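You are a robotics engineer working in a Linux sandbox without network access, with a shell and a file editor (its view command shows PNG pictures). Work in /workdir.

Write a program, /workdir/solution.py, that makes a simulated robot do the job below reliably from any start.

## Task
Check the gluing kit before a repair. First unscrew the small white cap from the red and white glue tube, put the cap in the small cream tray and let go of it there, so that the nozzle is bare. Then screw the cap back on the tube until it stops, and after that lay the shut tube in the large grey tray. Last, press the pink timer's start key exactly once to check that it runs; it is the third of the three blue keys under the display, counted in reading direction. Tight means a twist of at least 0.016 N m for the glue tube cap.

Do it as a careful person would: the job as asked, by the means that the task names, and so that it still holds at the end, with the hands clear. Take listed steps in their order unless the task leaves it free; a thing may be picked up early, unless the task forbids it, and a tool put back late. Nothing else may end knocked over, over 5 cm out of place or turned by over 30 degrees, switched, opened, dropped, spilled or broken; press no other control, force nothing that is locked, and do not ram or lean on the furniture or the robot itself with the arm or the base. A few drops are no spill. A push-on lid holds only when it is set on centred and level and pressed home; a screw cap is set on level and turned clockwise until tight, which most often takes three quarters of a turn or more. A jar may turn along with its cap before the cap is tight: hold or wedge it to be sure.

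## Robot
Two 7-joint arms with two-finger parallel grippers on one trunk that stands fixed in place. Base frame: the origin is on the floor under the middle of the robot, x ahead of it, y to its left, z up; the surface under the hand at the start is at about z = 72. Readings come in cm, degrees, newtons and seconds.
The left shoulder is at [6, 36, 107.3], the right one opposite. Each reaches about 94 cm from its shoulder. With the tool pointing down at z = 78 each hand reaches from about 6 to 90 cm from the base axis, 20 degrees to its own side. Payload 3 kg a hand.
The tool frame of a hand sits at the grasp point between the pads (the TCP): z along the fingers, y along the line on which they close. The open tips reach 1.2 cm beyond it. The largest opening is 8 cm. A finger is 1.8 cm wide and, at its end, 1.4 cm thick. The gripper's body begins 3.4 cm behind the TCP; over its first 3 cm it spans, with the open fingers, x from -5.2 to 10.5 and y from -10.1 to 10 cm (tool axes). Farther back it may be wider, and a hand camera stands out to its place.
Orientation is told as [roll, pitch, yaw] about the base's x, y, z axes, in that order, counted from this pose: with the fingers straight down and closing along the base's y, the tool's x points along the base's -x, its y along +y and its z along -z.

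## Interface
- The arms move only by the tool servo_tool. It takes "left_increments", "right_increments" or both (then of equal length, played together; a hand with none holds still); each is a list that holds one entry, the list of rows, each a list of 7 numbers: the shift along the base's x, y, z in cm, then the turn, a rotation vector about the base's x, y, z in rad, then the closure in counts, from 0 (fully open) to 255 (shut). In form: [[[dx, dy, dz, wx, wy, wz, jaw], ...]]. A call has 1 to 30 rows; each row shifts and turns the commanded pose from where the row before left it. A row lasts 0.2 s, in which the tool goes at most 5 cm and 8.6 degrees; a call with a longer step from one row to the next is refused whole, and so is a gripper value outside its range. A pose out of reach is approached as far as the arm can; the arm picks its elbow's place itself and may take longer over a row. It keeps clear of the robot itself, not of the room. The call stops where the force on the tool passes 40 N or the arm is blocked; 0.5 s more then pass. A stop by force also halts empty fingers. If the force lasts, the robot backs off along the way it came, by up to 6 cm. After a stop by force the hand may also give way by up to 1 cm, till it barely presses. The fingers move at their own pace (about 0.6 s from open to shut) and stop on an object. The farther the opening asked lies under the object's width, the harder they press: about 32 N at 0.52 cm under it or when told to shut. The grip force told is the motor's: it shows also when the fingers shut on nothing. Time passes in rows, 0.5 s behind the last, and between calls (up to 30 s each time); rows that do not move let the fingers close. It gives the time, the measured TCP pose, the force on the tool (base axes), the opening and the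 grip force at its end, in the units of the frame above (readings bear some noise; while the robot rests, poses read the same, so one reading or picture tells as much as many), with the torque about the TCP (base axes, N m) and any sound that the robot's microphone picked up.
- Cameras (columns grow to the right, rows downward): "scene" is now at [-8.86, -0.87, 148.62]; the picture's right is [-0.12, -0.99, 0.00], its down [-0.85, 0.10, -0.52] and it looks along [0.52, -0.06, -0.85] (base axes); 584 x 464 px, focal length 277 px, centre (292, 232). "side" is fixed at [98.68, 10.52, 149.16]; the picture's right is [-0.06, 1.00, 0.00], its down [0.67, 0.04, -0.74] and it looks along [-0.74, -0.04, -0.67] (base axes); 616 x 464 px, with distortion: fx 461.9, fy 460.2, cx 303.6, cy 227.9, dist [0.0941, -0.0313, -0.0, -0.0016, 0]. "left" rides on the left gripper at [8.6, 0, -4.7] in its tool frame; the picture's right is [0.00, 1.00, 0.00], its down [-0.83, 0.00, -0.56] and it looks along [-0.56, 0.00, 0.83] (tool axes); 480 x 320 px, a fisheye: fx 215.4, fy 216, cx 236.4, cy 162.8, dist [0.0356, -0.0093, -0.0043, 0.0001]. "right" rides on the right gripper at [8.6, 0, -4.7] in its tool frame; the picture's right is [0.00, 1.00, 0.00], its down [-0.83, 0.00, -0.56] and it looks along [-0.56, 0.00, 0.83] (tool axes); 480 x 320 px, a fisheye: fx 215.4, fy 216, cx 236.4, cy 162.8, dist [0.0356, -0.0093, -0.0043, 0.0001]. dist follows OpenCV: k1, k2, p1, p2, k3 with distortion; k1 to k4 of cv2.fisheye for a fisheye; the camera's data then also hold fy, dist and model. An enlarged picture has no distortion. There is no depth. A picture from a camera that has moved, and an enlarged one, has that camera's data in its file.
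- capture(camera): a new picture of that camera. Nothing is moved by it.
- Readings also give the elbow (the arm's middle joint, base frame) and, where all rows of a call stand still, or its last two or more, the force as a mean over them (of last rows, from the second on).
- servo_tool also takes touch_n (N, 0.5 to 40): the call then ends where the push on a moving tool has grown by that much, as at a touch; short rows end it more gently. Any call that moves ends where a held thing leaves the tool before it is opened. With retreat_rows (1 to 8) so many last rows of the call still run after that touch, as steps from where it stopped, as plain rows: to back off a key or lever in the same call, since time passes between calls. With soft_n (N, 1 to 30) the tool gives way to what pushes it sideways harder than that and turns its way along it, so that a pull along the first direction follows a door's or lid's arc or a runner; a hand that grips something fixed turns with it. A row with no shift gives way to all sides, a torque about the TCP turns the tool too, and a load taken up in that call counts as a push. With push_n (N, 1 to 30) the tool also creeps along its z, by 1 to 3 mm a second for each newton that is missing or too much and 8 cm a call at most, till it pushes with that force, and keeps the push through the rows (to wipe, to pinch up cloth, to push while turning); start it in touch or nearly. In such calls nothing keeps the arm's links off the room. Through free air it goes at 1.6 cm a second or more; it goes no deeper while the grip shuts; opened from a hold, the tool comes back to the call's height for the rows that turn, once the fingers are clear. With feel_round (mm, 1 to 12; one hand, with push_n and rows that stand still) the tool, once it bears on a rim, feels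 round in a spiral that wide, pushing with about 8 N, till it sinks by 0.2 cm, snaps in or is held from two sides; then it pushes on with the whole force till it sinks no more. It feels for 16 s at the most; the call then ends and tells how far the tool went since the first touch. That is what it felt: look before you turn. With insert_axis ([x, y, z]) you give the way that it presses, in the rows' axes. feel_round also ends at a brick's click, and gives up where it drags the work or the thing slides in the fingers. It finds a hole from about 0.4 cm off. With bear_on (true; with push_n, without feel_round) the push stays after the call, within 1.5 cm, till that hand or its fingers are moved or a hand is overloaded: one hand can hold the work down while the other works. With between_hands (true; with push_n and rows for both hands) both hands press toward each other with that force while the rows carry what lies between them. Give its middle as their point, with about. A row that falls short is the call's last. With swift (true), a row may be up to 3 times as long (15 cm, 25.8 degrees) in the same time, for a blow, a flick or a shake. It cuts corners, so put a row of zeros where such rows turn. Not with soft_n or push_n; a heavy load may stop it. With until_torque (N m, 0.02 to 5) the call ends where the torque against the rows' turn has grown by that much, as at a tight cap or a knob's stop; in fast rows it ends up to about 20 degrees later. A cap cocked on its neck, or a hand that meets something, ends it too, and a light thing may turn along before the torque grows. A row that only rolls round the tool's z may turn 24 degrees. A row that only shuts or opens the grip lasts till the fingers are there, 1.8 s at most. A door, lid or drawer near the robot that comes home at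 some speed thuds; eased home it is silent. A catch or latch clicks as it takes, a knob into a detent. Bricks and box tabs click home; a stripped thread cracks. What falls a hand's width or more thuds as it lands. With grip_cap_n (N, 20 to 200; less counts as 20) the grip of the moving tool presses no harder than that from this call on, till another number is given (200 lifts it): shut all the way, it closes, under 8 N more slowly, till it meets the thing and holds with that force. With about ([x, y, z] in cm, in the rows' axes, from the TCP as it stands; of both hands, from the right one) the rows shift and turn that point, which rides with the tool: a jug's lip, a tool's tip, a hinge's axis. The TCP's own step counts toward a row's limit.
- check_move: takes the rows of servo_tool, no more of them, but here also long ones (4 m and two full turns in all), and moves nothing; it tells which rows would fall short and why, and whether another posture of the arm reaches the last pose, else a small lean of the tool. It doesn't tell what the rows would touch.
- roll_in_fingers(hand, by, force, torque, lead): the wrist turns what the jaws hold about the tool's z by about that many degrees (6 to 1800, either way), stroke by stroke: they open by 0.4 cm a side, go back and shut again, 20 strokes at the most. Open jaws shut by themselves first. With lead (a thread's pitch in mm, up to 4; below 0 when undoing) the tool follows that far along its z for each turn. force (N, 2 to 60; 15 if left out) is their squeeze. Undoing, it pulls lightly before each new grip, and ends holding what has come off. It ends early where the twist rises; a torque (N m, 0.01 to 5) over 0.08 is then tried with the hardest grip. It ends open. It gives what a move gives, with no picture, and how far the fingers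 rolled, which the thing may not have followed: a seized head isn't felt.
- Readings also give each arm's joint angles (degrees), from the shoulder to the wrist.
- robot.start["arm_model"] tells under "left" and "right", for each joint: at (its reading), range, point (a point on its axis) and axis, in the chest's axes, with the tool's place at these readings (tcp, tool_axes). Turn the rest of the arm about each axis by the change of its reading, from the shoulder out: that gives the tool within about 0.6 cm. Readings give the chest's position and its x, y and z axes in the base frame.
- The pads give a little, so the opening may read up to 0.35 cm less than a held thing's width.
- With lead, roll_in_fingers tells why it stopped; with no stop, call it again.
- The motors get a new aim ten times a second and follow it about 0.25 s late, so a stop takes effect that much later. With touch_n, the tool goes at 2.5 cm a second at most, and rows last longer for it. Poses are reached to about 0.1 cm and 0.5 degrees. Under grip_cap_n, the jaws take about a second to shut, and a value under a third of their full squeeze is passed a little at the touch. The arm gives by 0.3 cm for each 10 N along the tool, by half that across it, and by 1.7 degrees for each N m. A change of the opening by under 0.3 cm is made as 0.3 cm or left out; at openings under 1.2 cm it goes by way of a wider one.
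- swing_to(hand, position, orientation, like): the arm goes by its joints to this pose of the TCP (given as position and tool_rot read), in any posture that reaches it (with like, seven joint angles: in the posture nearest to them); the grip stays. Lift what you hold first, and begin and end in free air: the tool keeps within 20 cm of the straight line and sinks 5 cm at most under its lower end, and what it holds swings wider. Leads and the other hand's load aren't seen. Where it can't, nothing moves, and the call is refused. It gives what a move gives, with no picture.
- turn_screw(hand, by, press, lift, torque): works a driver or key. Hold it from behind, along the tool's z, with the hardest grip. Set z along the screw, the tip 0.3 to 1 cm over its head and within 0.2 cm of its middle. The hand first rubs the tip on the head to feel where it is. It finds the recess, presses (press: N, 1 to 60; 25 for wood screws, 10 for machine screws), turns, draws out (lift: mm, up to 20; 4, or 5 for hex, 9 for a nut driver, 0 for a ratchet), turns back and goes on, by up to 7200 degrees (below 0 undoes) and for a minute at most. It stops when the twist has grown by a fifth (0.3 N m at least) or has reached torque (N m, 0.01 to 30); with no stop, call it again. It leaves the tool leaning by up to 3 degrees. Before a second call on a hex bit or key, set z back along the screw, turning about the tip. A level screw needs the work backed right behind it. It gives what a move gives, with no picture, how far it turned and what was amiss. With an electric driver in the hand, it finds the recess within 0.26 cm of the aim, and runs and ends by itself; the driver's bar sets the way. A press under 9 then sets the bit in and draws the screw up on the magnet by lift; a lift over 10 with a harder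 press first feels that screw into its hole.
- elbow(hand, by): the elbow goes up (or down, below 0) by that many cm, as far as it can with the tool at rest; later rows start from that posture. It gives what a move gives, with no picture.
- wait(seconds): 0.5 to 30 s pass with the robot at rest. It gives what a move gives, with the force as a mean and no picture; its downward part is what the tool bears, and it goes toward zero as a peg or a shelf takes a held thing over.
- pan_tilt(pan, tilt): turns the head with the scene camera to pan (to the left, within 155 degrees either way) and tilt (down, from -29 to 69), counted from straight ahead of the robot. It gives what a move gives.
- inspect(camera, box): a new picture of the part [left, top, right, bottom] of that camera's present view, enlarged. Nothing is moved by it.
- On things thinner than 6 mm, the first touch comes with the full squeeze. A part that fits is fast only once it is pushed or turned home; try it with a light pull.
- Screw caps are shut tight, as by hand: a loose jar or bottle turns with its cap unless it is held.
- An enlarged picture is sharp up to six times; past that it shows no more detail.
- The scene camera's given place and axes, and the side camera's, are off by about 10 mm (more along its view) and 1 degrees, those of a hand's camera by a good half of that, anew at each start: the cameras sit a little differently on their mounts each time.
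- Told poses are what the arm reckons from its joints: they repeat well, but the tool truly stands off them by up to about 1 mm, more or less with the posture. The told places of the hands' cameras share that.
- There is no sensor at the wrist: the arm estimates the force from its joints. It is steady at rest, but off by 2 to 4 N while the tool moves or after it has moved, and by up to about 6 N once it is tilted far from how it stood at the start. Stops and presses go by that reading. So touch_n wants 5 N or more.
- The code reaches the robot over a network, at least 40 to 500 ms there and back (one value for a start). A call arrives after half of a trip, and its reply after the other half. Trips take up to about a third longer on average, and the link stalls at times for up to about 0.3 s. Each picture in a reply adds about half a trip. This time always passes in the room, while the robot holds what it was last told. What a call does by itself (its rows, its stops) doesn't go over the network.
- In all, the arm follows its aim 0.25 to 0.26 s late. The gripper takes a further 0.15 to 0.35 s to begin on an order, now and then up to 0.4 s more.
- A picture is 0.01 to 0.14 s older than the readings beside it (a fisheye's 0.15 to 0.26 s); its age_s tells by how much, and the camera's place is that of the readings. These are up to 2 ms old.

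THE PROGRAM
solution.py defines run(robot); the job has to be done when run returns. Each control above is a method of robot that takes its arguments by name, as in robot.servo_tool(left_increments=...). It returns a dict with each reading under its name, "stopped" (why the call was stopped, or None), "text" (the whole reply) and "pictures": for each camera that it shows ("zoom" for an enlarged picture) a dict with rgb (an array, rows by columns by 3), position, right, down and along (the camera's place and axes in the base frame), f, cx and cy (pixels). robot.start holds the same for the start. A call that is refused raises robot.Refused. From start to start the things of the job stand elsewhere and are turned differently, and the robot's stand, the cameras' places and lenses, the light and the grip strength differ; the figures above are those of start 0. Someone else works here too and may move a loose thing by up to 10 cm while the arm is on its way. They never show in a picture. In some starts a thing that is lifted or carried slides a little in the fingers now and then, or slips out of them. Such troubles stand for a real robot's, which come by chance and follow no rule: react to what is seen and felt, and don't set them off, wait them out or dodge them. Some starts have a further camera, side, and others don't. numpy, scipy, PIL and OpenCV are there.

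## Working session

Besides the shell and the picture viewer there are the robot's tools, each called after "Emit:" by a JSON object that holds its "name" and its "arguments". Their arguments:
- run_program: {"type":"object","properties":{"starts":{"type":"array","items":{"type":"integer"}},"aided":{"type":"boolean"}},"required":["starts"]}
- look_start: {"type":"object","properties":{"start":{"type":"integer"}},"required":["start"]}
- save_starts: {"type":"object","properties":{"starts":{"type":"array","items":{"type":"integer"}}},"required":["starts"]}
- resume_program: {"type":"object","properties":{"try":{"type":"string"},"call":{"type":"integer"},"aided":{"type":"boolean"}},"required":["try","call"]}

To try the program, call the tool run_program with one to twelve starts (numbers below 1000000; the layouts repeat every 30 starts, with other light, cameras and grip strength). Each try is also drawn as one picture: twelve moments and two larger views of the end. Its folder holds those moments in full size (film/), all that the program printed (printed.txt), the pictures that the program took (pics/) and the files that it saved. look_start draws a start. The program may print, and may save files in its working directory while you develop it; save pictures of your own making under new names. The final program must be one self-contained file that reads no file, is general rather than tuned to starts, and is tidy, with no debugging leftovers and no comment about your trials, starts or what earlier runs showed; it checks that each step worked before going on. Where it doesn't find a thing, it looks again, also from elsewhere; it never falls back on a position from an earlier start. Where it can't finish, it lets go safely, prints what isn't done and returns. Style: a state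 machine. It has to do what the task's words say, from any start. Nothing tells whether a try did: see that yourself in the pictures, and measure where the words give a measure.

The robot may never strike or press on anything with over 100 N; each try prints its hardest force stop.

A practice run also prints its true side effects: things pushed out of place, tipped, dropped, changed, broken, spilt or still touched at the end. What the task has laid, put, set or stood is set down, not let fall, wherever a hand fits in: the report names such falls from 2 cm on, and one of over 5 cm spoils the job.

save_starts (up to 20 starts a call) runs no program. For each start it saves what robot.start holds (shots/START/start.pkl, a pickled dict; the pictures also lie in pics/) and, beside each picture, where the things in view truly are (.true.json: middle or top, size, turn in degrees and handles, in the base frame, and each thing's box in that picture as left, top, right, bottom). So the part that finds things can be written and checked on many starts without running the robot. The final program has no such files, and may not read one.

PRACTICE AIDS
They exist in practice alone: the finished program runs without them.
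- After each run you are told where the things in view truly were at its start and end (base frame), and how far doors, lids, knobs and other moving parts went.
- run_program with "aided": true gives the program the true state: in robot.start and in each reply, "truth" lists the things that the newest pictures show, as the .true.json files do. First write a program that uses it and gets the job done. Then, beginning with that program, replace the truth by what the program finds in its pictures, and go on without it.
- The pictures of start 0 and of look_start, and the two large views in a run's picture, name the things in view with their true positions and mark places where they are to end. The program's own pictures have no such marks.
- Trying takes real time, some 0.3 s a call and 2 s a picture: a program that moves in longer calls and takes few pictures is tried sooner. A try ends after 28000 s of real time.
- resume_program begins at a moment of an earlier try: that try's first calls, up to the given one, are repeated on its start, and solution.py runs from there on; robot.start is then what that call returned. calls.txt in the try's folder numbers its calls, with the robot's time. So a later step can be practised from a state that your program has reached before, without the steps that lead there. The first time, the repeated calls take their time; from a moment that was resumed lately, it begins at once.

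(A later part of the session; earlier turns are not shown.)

```bash
cd /workdir; ls; ls src dev; cat dev/build.sh; wc -l src/*; grep -n "def press_over_neck" -A60 src/*.py | head -140
```

```text
__pycache__
dev
lib0.py
pics
runs
shots
solution.py
src
start0
v
dev:
S.py
aided1.py
build.sh
d.sh
dev_last.py
dv.py
ed.py
exp_seat.py
faults.py
fing.pkl
fing.py
fing2.py
hooks.py
last.sh
logv.py
mont.py
res.py
rv.py
seatlog.py
summ.py
t_aim.py
t_aim2.py
t_cap.py
t_near.py
t_search.py
tub.py
u.py
v1.py
x1.py

src:
a_geometry.py
b_fit.py
c_shapes.py
d_search.py
e_rig.py
f_job.py
#!/bin/bash
# usage: build.sh [extra files...]   (no args: the clean program)
cd /workdir; cat src/*.py "$@" > solution.py; python3 -m py_compile solution.py && python3 -m pyflakes solution.py 2>/dev/null | head; wc -l solution.py
   85 src/a_geometry.py
  191 src/b_fit.py
  123 src/c_shapes.py
  183 src/d_search.py
  221 src/e_rig.py
  933 src/f_job.py
 1736 total
src/f_job.py:591:    def press_over_neck(self, tube, aligned):
src/f_job.py-592-        """Lower the cap over the nozzle and the neck, down to the start of the thread."""
src/f_job.py-593-        rig, aside = self.rig, np.zeros(3)
src/f_job.py-594-
src/f_job.py-595-        def push_at(*places, step=0.35):
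src/f_job.py-596-            """Lead the mouth through places in the tube's frame; gives the push at the last."""
src/f_job.py-597-            way = [pose(tube[:3, :3] @ place) @ aligned for place in places]
src/f_job.py-598-            rig.move({LEFT: way}, step=step, still=2)
src/f_job.py-599-            return (rig.lag(LEFT)[2] / GIVE - rig.force(RIGHT)[2]) / 2
src/f_job.py-600-
src/f_job.py-601-        def sinks(top, bottom, spacing, taps):
src/f_job.py-602-            """Tap along a spiral till the cap goes down freely; it will not slide under load."""
src/f_job.py-603-            nonlocal aside
src/f_job.py-604-            centre, way = aside, []
src/f_job.py-605-            for tap in range(taps):
src/f_job.py-606-                aside = centre + spacing * tap ** 0.5 * heading(137.5 * tap)
src/f_job.py-607-                if push_at(*way, aside + top * Z, aside + bottom * Z) < unloaded + 2.2:
src/f_job.py-608-                    return True
src/f_job.py-609-                way = [aside + top * Z]
src/f_job.py-610-            return False
src/f_job.py-611-
src/f_job.py-612-        unloaded = push_at(2.4 * Z, 1.3 * Z, step=0.6)
src/f_job.py-613-        if sinks(1.3, OVER_NECK, 0.12, 8) and sinks(OVER_NECK, THREAD_TOP + 0.14, 0.042, 26):
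src/f_job.py-614-            for height in THREAD_TOP - np.arange(0.1, 0.5, 0.1):
src/f_job.py-615-                if push_at(aside + height * Z) > unloaded + 1.3:
src/f_job.py-616-                    return
src/f_job.py-617-        push_at(aside + 3 * Z, step=1.2)
src/f_job.py-618-        raise Setback("the cap does not find the thread")
src/f_job.py-619-
src/f_job.py-620-    def retake_cap_on_neck(self):
src/f_job.py-621-        """Take the cap, which sits on the neck, from above."""
src/f_job.py-622-        rig = self.rig
src/f_job.py-623-        self.clear_left()
src/f_job.py-624-        rig.opening[LEFT] = 2.6
src/f_job.py-625-        from_below = self.hold_tube_up()
src/f_job.py-626-        self.bring_left_over(from_below.tool @ self.tube_in_hand, 5.8, -80)
src/f_job.py-627-        tube, views, _ = self.sight_tube(from_below, gripped_tube_shape, (0, 90))
src/f_job.py-628-        level = refine(views, cap_shape, tube @ nudge((0, 0, THREAD_TOP)), (0.06, 0.06, 0.25, 5, 5))
src/f_job.py-629-        askew = [refine(views, cap_shape, tube @ nudge((0, 0, 1.8, *lean * heading(way)))
src/f_job.py-630-                        @ nudge((0, 0, -1.3)), (0.15, 0.15, 0.3, 8, 8))
src/f_job.py-631-                 for lean in (10, 28) for way in range(0, 360, 60) if level[1] < 0.5]
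src/f_job.py-632-        cap, share = max([level, *askew], key=lambda fitted: fitted[1])
src/f_job.py-633-        if share < 0.28:
src/f_job.py-634-            self.cap, self.cap_spot = Cap.LOOSE, np.r_[self.hold[:2], TABLE]
src/f_job.py-635-            raise Setback("the cap is no longer on the neck")
src/f_job.py-636-        height = carry(inverse(tube), cap[:3, 3])[2]
src/f_job.py-637-        if height > 0 or angle_between(cap[:3, 2], tube[:3, 2]) > 10:
src/f_job.py-638-            self.lift_cap_off(cap)
src/f_job.py-639-            raise Setback("the cap did not sit straight on the thread")
src/f_job.py-640-        self.grip_cap(self.over_tube(tube, height + CAP_GRASP, 10))
src/f_job.py-641-        self.where[TUBE.name], self.cap_in_hand = tube, UPRIGHT_IN_HAND
src/f_job.py-642-        if not self.turned:
src/f_job.py-643-            rig.move({LEFT: [rig.aim[LEFT] @ nudge((0, 0, 0.12))]}, still=2)
src/f_job.py-644-
src/f_job.py-645-    def lift_cap_off(self, cap):
src/f_job.py-646-        """Take away a cap that hangs on the nozzle, with the fingers closing across its lean."""
src/f_job.py-647-        rig = self.rig
src/f_job.py-648-        position, yaw = carry(cap, Z) + 0.6 * Z, wrap(yaw_of(cap[:3, 2]), -130, 180)
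src/f_job.py-649-        rig.go(LEFT, position + 3.5 * Z, yaw)
src/f_job.py-650-        self.grip_cap(pose(position, pointing_down(yaw)))
src/f_job.py-651-        self.cap_in_hand = between_pads(inverse(rig.tool(LEFT)) @ cap)
```

```bash
cd /workdir; sed -n 1,470p src/f_job.py
```

```text
# ------------------------------------------------------------------- the job
# The right hand holds the tube upright; the left hand works the cap from above.

WORKSPACE = np.array([55.0, -5.0, TABLE]), (30, 50)     # its middle and its half size
PARKED = {LEFT: (np.array([42.0, 40.0, 100.0]), 0, 0),
          RIGHT: (np.array([42.0, -32.0, 104.0]), 40, 0)}
HOLD_HEIGHT = 89.0
OVER_TUBE = 99.5            # the left hand passes over the held tube at this height
TUBE_GRASP = np.array([0.45, 0, -3.0])      # where the tool takes the tube, in the tube's frame
CAP_GRASP = 1.7             # how far over its mouth the tool takes an upright cap
UPRIGHT_IN_HAND = pose(CAP_GRASP * Z, frame(-Z, X))
CAP_WIDTHS, TUBE_WIDTHS = (0.55, 1.6), (1.5, 2.7)
OVER_NECK = 0.52            # the mouth's height with the nozzle in the cap, clear of the neck
THREAD_TOP = -0.28          # its height when the cap sits on the start of the thread
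PITCH = 0.2
WRIST_RANGE = -195, 105
FREE_TURN = 450             # so far a cap can be screwed on before it may come to its stop
TIGHT = 0.07                # the twist in N m to which the cap is tightened
OBSTACLES = (CREAM_TRAY, 11, 8, 2.2), (GREY_TRAY, 26, 18, 5.3), (TIMER, 8, 8, 4.7)
FINGER_CORNER = np.array([-0.89, 1.4, TIP])
GIVE = 0.06                 # how far both arms together give for each newton between them


class State(Enum):
    SURVEY = auto()
    FETCH_TUBE = auto()
    UNSCREW = auto()
    STOW_CAP = auto()
    FETCH_CAP = auto()
    SEAT_CAP = auto()
    TIGHTEN = auto()
    LAY_TUBE = auto()
    PRESS_START = auto()
    DONE = auto()


class Cap(Enum):
    SHUT = auto()           # on the tube, to be unscrewed
    UPRIGHT = auto()        # held along the fingers
    CROSSWISE = auto()      # held by its sides, across the fingers
    AWKWARD = auto()        # held so that it must be put down and taken anew
    LOOSE = auto()          # in the tray, or wherever it fell
    ON_NECK = auto()
    TIGHT = auto()


def between_pads(held):
    """A thing's pose in the tool frame once the closing fingers have centred it."""
    axis = held[:3, 2] * (1, 0.001, 1)
    return pose(held[:3, 3] * (1, 0, 1), frame(axis, np.cross(axis, Y)))


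def tilted_to(placed, axis, pivot):
    """A move of the world about a pivot that brings the z axis of a pose onto an axis."""
    hinge = unit(np.cross(placed[:3, 2], axis))
    return pose(pivot, turn(hinge, angle_between(placed[:3, 2], axis))) @ pose(-pivot)


def depth_inside(placed, length, width, points):
    """How far points lie inside a rectangle on the table; below 0 for those outside."""
    over = abs(carry(inverse(placed), points)[..., :2]) - (length / 2, width / 2)
    return -np.linalg.norm(np.maximum(over, 0), axis=-1) - np.minimum(over.max(axis=-1), 0)


class Job:
    def __init__(self, robot):
        self.rig = Rig(robot)
        self.random = np.random.default_rng(0)      # to vary the viewpoint of a second look
        self.where = {}                 # the last known pose of each thing
        self.scene_error = np.zeros(3)  # what must be added to places that the scene camera gives
        self.hold = None                # where the right hand holds the tube up
        self.tube_in_hand = None        # its pose in the right tool's frame, while it is held
        self.tube_origin = None         # the spot where it was picked up, and the hand's yaw
        self.cap_in_hand = None         # its pose in the left tool's frame
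        self.cap = Cap.SHUT
        self.cap_spot = None            # where a loose cap was let go
        self.turned = 0                 # how far the cap has been screwed on
        self.surveyed = self.cap_stowed = self.tube_laid = self.key_pressed = False

    # ---- the state machine

    def next_state(self):
        if not self.surveyed:
            return State.SURVEY
        if self.tube_laid:
            return State.DONE if self.key_pressed else State.PRESS_START
        if self.tube_in_hand is None:
            return State.FETCH_TUBE
        if self.cap in (Cap.UPRIGHT, Cap.CROSSWISE):
            return State.SEAT_CAP if self.cap_stowed else State.STOW_CAP
        return {Cap.SHUT: State.UNSCREW, Cap.AWKWARD: State.STOW_CAP, Cap.LOOSE: State.FETCH_CAP,
                Cap.ON_NECK: State.TIGHTEN, Cap.TIGHT: State.LAY_TUBE}[self.cap]

    def run(self):
        visits = Counter()
        while (state := self.next_state()) is not State.DONE and visits[state] < 6:
            visits[state] += 1
            print(f"{self.rig.reading['clock']:.0f} s: {state.name}")
            try:
                getattr(self, state.name.lower())()
            except Setback as setback:
                print(f"  {setback}")
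                self.note(setback)
        self.finish()

    def note(self, setback):
        """Keep track of where a thing that slipped has gone."""
        if not isinstance(setback, Slipped):
            return
        rig = self.rig
        place = rig.tool(setback.hand)[:3, 3]
        if setback.hand == RIGHT:
            self.tube_in_hand = None
            self.where.pop(TUBE.name, None)
            if self.cap is Cap.ON_NECK and not self.turned:
                self.cap, self.cap_spot = Cap.LOOSE, np.r_[place[:2], TABLE]
        elif self.cap not in (Cap.SHUT, Cap.TIGHT):
            over_neck = np.linalg.norm(place[:2] - rig.tool(RIGHT)[:2, 3]) < 3
            self.cap = Cap.ON_NECK if over_neck else Cap.LOOSE
            self.cap_spot = np.r_[place[:2], TABLE]
        rig.call("wait", seconds=1.5)

    def finish(self):
        """Set down whatever is still held, clear the hands and say what is left undone."""
        undone = [step for step, done in (
            ("putting the cap in the cream tray", self.cap_stowed),
            ("screwing the cap back on", self.cap is Cap.TIGHT),
            ("laying the shut tube in the grey tray", self.tube_laid),
            ("pressing the timer's start key", self.key_pressed)) if not done]
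        for step in (self.free_left_hand, self.free_right_hand, self.park_left, self.park_right):
            try:
                step()
            except Setback as setback:
                print(f"  {setback}")
                self.note(setback)
        print("Not done: " + "; ".join(undone) if undone else "The job is done.")

    def free_left_hand(self):
        if self.cap in (Cap.UPRIGHT, Cap.CROSSWISE, Cap.AWKWARD):
            self.stow_cap()

    def free_right_hand(self):
        if self.tube_in_hand is not None:
            self.right_hand_down()
            self.set_tube_down(*self.tube_origin)

    # ---- getting the arms in and out of each other's way

    def leaning(self, hand):
        return yaw_and_lean(self.rig.aim[hand])[1] < -30

    def clear_left(self):
        """Bring the left hand up over the tube's height, fingers down."""
        rig = self.rig
        if rig.least_gap[LEFT] and self.cap in (Cap.SHUT, Cap.ON_NECK, Cap.TIGHT):
            rig.open(LEFT, 2.4)
        if self.leaning(LEFT):
            rig.rise(LEFT, OVER_TUBE - 2)
            away = np.r_[self.hold[0], self.hold[1] + 14, OVER_TUBE]
            rig.move({LEFT: rig.route(LEFT, (away, -100, -90), (away, -110, 0))})
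        rig.rise(LEFT, OVER_TUBE)

    def park_left(self):
        self.clear_left()
        position, yaw, lean = PARKED[LEFT]
        if self.hold is not None:
            position = np.r_[self.hold[0], position[1:]]
        self.rig.go(LEFT, position, yaw, lean)

    def right_hand_down(self):
        """Bring the right hand back from its sideways hold, fingers down."""
        if self.leaning(RIGHT):
            self.park_left()
            way = self.rig.route(RIGHT, (self.hold, 100, -90), (self.hold, 110, 0))
            self.rig.move({RIGHT: way})
        self.rig.rise(RIGHT, HOLD_HEIGHT)

    def park_right(self):
        self.right_hand_down()
        self.rig.go(RIGHT, *PARKED[RIGHT])

    def make_room(self, spot):
        """Take the right hand away from a spot where the left hand has to work."""
        rig = self.rig
        if self.tube_in_hand is None:
            return self.park_right()
        if not self.leaning(RIGHT):
            self.hold_tube_up()
        if rig.aim[RIGHT][1, 3] > spot[1] - 16:
            if rig.aim[LEFT][1, 3] < rig.aim[RIGHT][1, 3] + 15:
                rig.rise(LEFT, OVER_TUBE - 2)
            way = max(self.hold[1] - spot[1] + 17, 0)
            rig.go(RIGHT, self.hold + (-min(way / 5, 6), -way, 0), 100 - min(way / 2, 20), -90)

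    # ---- finding things

    def spot_in(self, view, thing, centre, half_size, least=0.45):
        """The pose of a thing that a view shows round a point, or None."""
        for score, placed in search(view, thing, centre, half_size)[:3]:
            placed, share = settle(view, thing, placed)
            if min(score, share) > least:
                return placed
        return None

    def look_for(self, camera, thing, centre, half_size, least=0.45):
        reach = half_size + 0.5 * thing.radius
        view = self.rig.look(camera, centre + patch([-reach, reach], [-reach, reach], [0]))
        return self.spot_in(view, thing, centre, half_size, least)

    def find_on_table(self, thing, view=None):
        """Find a thing anywhere: with the scene camera, else with the hands' cameras."""
        view = view or self.rig.look("scene", WORKSPACE[0] + patch([-26, 26], [-48, 48], [0]))
        for camera in ("scene", "whole scene", RIGHT, LEFT):
            if camera != "scene":
                view = self.rig.look(camera.split()[-1])
            placed = self.spot_in(view, thing, *WORKSPACE, least=0.35)
            if placed is not None:
                if camera not in HANDS:
                    placed = pose(self.scene_error) @ placed
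                self.where[thing.name] = placed
                return placed
        self.where.pop(thing.name, None)
        raise Setback(f"the {thing.name} is not to be seen")

    def approach(self, hand, thing, hover):
        """Bring a hand over a thing, which may have been moved; hover(pose) gives the place."""
        for _ in range(4):
            if thing.name not in self.where:
                self.rig.rise(hand, 96)
                self.find_on_table(thing)
            spot, yaw = thing.spot(self.where[thing.name])
            self.rig.go(hand, *hover(self.where[thing.name]), still=1)
            placed = self.look_for(hand, thing, spot, 6)
            if placed is None:
                placed = self.spot_in(self.rig.look(hand), thing, spot, 16)
            if placed is None:
                del self.where[thing.name]
                continue
            self.where[thing.name] = placed
            new_spot, new_yaw = thing.spot(placed)
            turned = wrap(new_yaw - yaw, -thing.period / 2, thing.period)
            if np.linalg.norm(new_spot - spot) < 4 and abs(turned) < 25:
                return placed
        raise Setback(f"the {thing.name} was not found from near by")

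    def confirm(self, hand, thing, points):
        """Measure a thing once more from close by, just before touching it."""
        view = self.rig.look(hand, carry(self.where[thing.name], points))
        placed, share = settle(view, thing, self.where[thing.name])
        if share < 0.45:
            raise Setback(f"the {thing.name} is no longer where it was")
        self.where[thing.name] = placed
        return placed

    def survey(self):
        rig = self.rig
        sway = self.random.uniform(-6, 6, 3) * (1, 1, 0.4)
        if rig.reading["clock"] > 10:
            rig.call("pan_tilt", pan=float(2 * sway[0] - 5), tilt=float(55 + sway[1]))
            rig.look("scene")
        else:
            sway *= 0
        rig.move({hand: rig.route(hand, (position + sway, yaw, lean))
                  for hand, (position, yaw, lean) in PARKED.items()})
        rig.calibrate()
        view = rig.look("scene", WORKSPACE[0] + patch([-26, 26], [-48, 48], [0]))
        self.scene_error = np.zeros(3)
        seen = GREY_TRAY.spot(self.find_on_table(GREY_TRAY, view))[0]
        placed = self.look_for(RIGHT, GREY_TRAY, seen, 9, least=0.35)
        if placed is None:
            raise Setback("the hand's camera does not show the grey tray")
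        self.where[GREY_TRAY.name], self.scene_error = placed, GREY_TRAY.spot(placed)[0] - seen
        for thing in (TUBE, CREAM_TRAY, TIMER):
            self.find_on_table(thing, view)
        spot = TUBE.spot(self.where[TUBE.name])[0]
        self.hold = np.array([np.clip(spot[0] + 10, 44, 66), 6, HOLD_HEIGHT])
        self.surveyed = True

    # ---- the tube

    def tube_grasp(self, tube, over=0.0):
        """Position, yaw and lean of the right tool for taking a tube that lies so."""
        position = carry(tube, TUBE_GRASP * Z) + TUBE_GRASP[0] * Z
        position[2] = max(position[2], TABLE + TIP + 0.2) + over
        yaw = self.rig.easy_yaw(RIGHT, position, yaw_of(tube[:3, 2]))
        return position, yaw, float(np.clip(angle_between(tube[:3, 2], Z) - 90, -12, 25))

    def fetch_tube(self):
        rig = self.rig
        self.right_hand_down()
        if rig.aim[LEFT][1, 3] < PARKED[LEFT][0][1] - 8:
            self.park_left()
        rig.opening[RIGHT] = 5.0
        tube = self.approach(RIGHT, TUBE, lambda tube: self.tube_grasp(tube, 14))
        rig.go(RIGHT, *self.tube_grasp(tube, 4.5), still=1)
        tube = self.confirm(RIGHT, TUBE, patch([0], [-3, 3], [-13, 3]))
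        rig.go(RIGHT, *self.tube_grasp(tube, 2.5))
        if rig.go(RIGHT, *self.tube_grasp(tube), step=0.5, touch_n=9):
            rig.shift(RIGHT, 0.25 * Z)
        too_high = rig.aim[RIGHT][2, 3] > self.tube_grasp(tube)[0][2] + 1.0
        if too_high or not rig.grasp(RIGHT, *TUBE_WIDTHS):
            rig.open(RIGHT, 5)
            self.drag_tube_clear(tube)
            raise Setback("the fingers did not get round the tube")
        self.tube_origin = np.r_[rig.aim[RIGHT][:2, 3], TABLE], self.tube_grasp(tube)[1]
        self.tube_in_hand = between_pads(inverse(rig.tool(RIGHT)) @ tube)
        rig.shift(RIGHT, 7 * Z, step=2)

    def drag_tube_clear(self, tube):
        """Press the shut fingers on a tube that lies badly, and draw it away from any wall."""
        rig, spine = self.rig, carry(tube, np.outer(np.linspace(-TUBE_LENGTH, 2, 8), Z))

        def crowding(way):
            path = np.vstack([spine * (1, 1, 0) + length * way for length in (1, 2, 3, 4)])
            return (1 / (1 + self.distances_to_walls(path).clip(0))).sum()

        way = min(map(heading, range(0, 360, 30)), key=crowding)
        _, yaw, lean = self.tube_grasp(tube)
        crest = carry(tube, -3.8 * Z) + (0.85 + TIP) * Z + 0.8 * way
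        rig.rise(RIGHT, crest[2] + 2.5)
        rig.open(RIGHT, 0)
        rig.go(RIGHT, crest + 2.5 * Z, yaw, lean)
        touched = rig.go(RIGHT, crest + 0.5 * Z, yaw, lean, step=0.5, still=2, touch_n=8)
        if touched or rig.lower_until_borne(RIGHT, 1.5):
            pressed = pose(-0.1 * Z) @ rig.aim[RIGHT]
            rig.move({RIGHT: [pressed, pose(3.5 * way) @ pressed]}, step=0.6)
        rig.shift(RIGHT, 4 * Z, step=2)

    def measure_grip(self):
        """See in the right hand's camera how the tube now sits in the fingers."""
        view = self.rig.look(RIGHT, carry(self.rig.tool(RIGHT) @ self.tube_in_hand,
                                          patch([0], [-2, 2], [-TUBE_LENGTH, 1])))
        about_pads = nudge((0, 0, TUBE_GRASP[2]))
        pads = view.tool @ self.tube_in_hand @ about_pads
        for spread in ((0.25, 0.05, 0.3, 1, 3, 3), (0.6, 0.1, 1.0, 2, 10, 10)):
            step, shares = fit(lambda step: [(view, gripped_tube_shape, inverse(view.eye) @ pads
                                              @ nudge(step) @ inverse(about_pads))], spread)
            if shares[0] > 0.42:
                self.tube_in_hand = inverse(view.tool) @ pads @ nudge(step) @ inverse(about_pads)
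                return view
        raise Setback("the tube does not sit in the fingers as it should")

    def hold_tube_up(self):
        """Hold the tube upright at the working place."""
        rig = self.rig
        stops = [(self.hold, 100, -90)]
        if self.leaning(RIGHT):
            if np.linalg.norm(rig.aim[RIGHT][:3, 3] - self.hold) > 3:
                self.clear_left()
        else:
            rig.rise(RIGHT, HOLD_HEIGHT - 6)
            stops.insert(0, (self.hold, 110, 0))
        if np.linalg.norm(rig.aim[RIGHT][:3, 3] - self.hold) > 3 or len(stops) > 1:
            rig.move({RIGHT: rig.route(RIGHT, *stops)}, still=1)
        view = self.measure_grip()
        tube = view.tool @ self.tube_in_hand
        if angle_between(tube[:3, 2], Z) > 2.5:
            righted = tilted_to(tube, Z, view.tool[:3, 3]) @ rig.aim[RIGHT]
            rig.move({RIGHT: [righted]}, swing=4, still=1)
            view = self.measure_grip()
        return view

    def over_tube(self, tube, height, yaw):
        """The left tool's pose on the axis of the tube."""
        return pose(carry(tube, height * Z), frame(-tube[:3, 2], -heading(yaw)))

    def bring_left_over(self, tube, height, yaw):
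        rig, goal = self.rig, self.over_tube(tube, height, yaw)
        way = [goal]
        if np.linalg.norm(rig.aim[LEFT][:2, 3] - goal[:2, 3]) > 2:
            rig.rise(LEFT, goal[2, 3] - 1)
        rig.move({LEFT: rig.route(LEFT, (goal[:3, 3], yaw, 0))[:-1] + way}, still=1)

    def sight_tube(self, from_below, top_shape, spins):
        """The held tube's pose, from the right hand's view and from left views between spins."""
        rig, guess = self.rig, from_below.tool @ self.tube_in_hand
        views, ends = [], carry(guess, np.r_[ball(1.2 * Z, 1.8), ball(-11 * Z, 1.5)])
        for angle in spins:
            if angle:
                rig.spin(LEFT, angle, still=1)
            views.append(rig.look(LEFT, ends))

        def scene(step):
            tube, right_eye = guess @ nudge(step[:6]), pose(step[6:]) @ from_below.eye
            return ([(view, shape, inverse(view.eye) @ tube)
                     for shape in (top_shape, gripped_tube_shape) for view in views]
                    + [(from_below, gripped_tube_shape, inverse(right_eye) @ tube)])

        step, shares = fit(scene, (0.25, 0.15, 0.25, 1, 1.5, 3, 0.12, 0.12, 0.12))
        if shares[len(views):].mean() < 0.28:
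            raise Setback("the left hand's camera does not show the tube")
        return guess @ nudge(step[:6]), views, shares[:len(views)].mean()

    def set_tube_down(self, spot, yaw):
        """Lay the tube down with the hand over a spot, and let go of it."""
        rig = self.rig
        rig.go(RIGHT, spot + 11 * Z, yaw, -5)
        slope = angle_between(self.tube_in_hand[:3, 2], -Z) - 90
        lean = float(np.clip(-5 - slope, -9, 9))
        underside = carry(pose(axes=pointing_down(yaw, lean)) @ self.tube_in_hand,
                          [(0, 0, -1.2), (0, 0, -TUBE_LENGTH)])[:, 2] - (1.2, 0.1)
        height = max(0.6 - underside.min(), 2.2)
        if rig.go(RIGHT, spot + height * Z, yaw, lean, step=0.5, touch_n=8):
            if rig.aim[RIGHT][2, 3] > TABLE + height + 1.2:
                rig.rise(RIGHT, HOLD_HEIGHT)
                raise Setback("something is in the way of the tube")
            rig.shift(RIGHT, 0.2 * Z)
        rig.open(RIGHT, 4.6)
        self.where[TUBE.name], self.tube_in_hand = rig.tool(RIGHT) @ self.tube_in_hand, None
        rig.shift(RIGHT, 5 * Z, step=1.7)

    def seems_unmoved(self, thing, placed):
        """Check what the scene camera can see of a thing past the arm."""
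        seen = pose(-self.scene_error) @ placed
        view = self.rig.look("scene", ball(seen[:3, 3], 1.25 * thing.radius))
        fitted, share = refine([view], thing.shape, seen, (0.5, 0.5, 0.2, 1, 1, 2))
        return share > 0.24 and np.linalg.norm(fitted[:2, 3] - seen[:2, 3]) < 1.2

    def lay_tube(self):
        rig = self.rig
        self.right_hand_down()
        last_spot = np.zeros(3)
        for _ in range(4):
            if GREY_TRAY.name not in self.where:
                rig.rise(RIGHT, HOLD_HEIGHT)
                rig.go(RIGHT, self.hold + (0, 4, 4), 110)
                self.find_on_table(GREY_TRAY)
            tray = self.where.pop(GREY_TRAY.name)
            spot, yaw = GREY_TRAY.spot(tray)
            yaw = rig.easy_yaw(RIGHT, spot, yaw, 180)
            middle = spot + 1.8 * heading(yaw)
            way = rig.route(RIGHT, (middle + 16 * Z, yaw, -5), (middle + 11 * Z, yaw, -5))
            rig.move({RIGHT: way}, still=1)
            if np.linalg.norm(spot - last_spot) < 1.5 or self.seems_unmoved(GREY_TRAY, tray):
                break
            last_spot = spot
        else:
            raise Setback("the grey tray does not stay in one place")
        self.measure_grip()
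        self.set_tube_down(middle, yaw)
        rig.go(RIGHT, middle + 21 * Z, yaw, still=1)
        view = rig.look(RIGHT, spot + patch([-15, 15], [-15, 15], [0]))
        tube, seen = (self.spot_in(view, thing, spot, 8, 0.3) for thing in (TUBE, GREY_TRAY))
        if tube is None:
            raise Setback("the tube is not to be seen in the grey tray")
        tray = self.where[GREY_TRAY.name] = tray if seen is None else seen
        if depth_inside(tray, 26, 18, carry(tube, [2.5 * Z, -TUBE_LENGTH * Z])).min() < 0:
            raise Setback("the tube does not lie inside the grey tray")
        self.tube_laid = True

    # ---- the cap on the tube

    def grip_cap(self, goal):
        """Come down over the upright cap to a pose of the left tool, and shut the fingers."""
        rig = self.rig
        rig.move({LEFT: [goal @ pose(-back * Z) for back in (3, 1.2, 0)]}, step=1.2, still=1)
        if not rig.grasp(LEFT, *CAP_WIDTHS):
            rig.open(LEFT, 2.4)
            raise Setback("the fingers missed the cap")

    def fresh_grip(self, angle):
        """Let the cap go, roll the wrist by whole sixths of a turn, and take the cap again."""
        self.rig.open(LEFT, 2.3)
        self.rig.spin(LEFT, 60 * int(angle / 60))
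        if not self.rig.grasp(LEFT, *CAP_WIDTHS):
            raise Slipped(LEFT)

    def cap_is_caught(self):
        """Pull lightly at the cap: the other hand feels it if the thread holds."""
```

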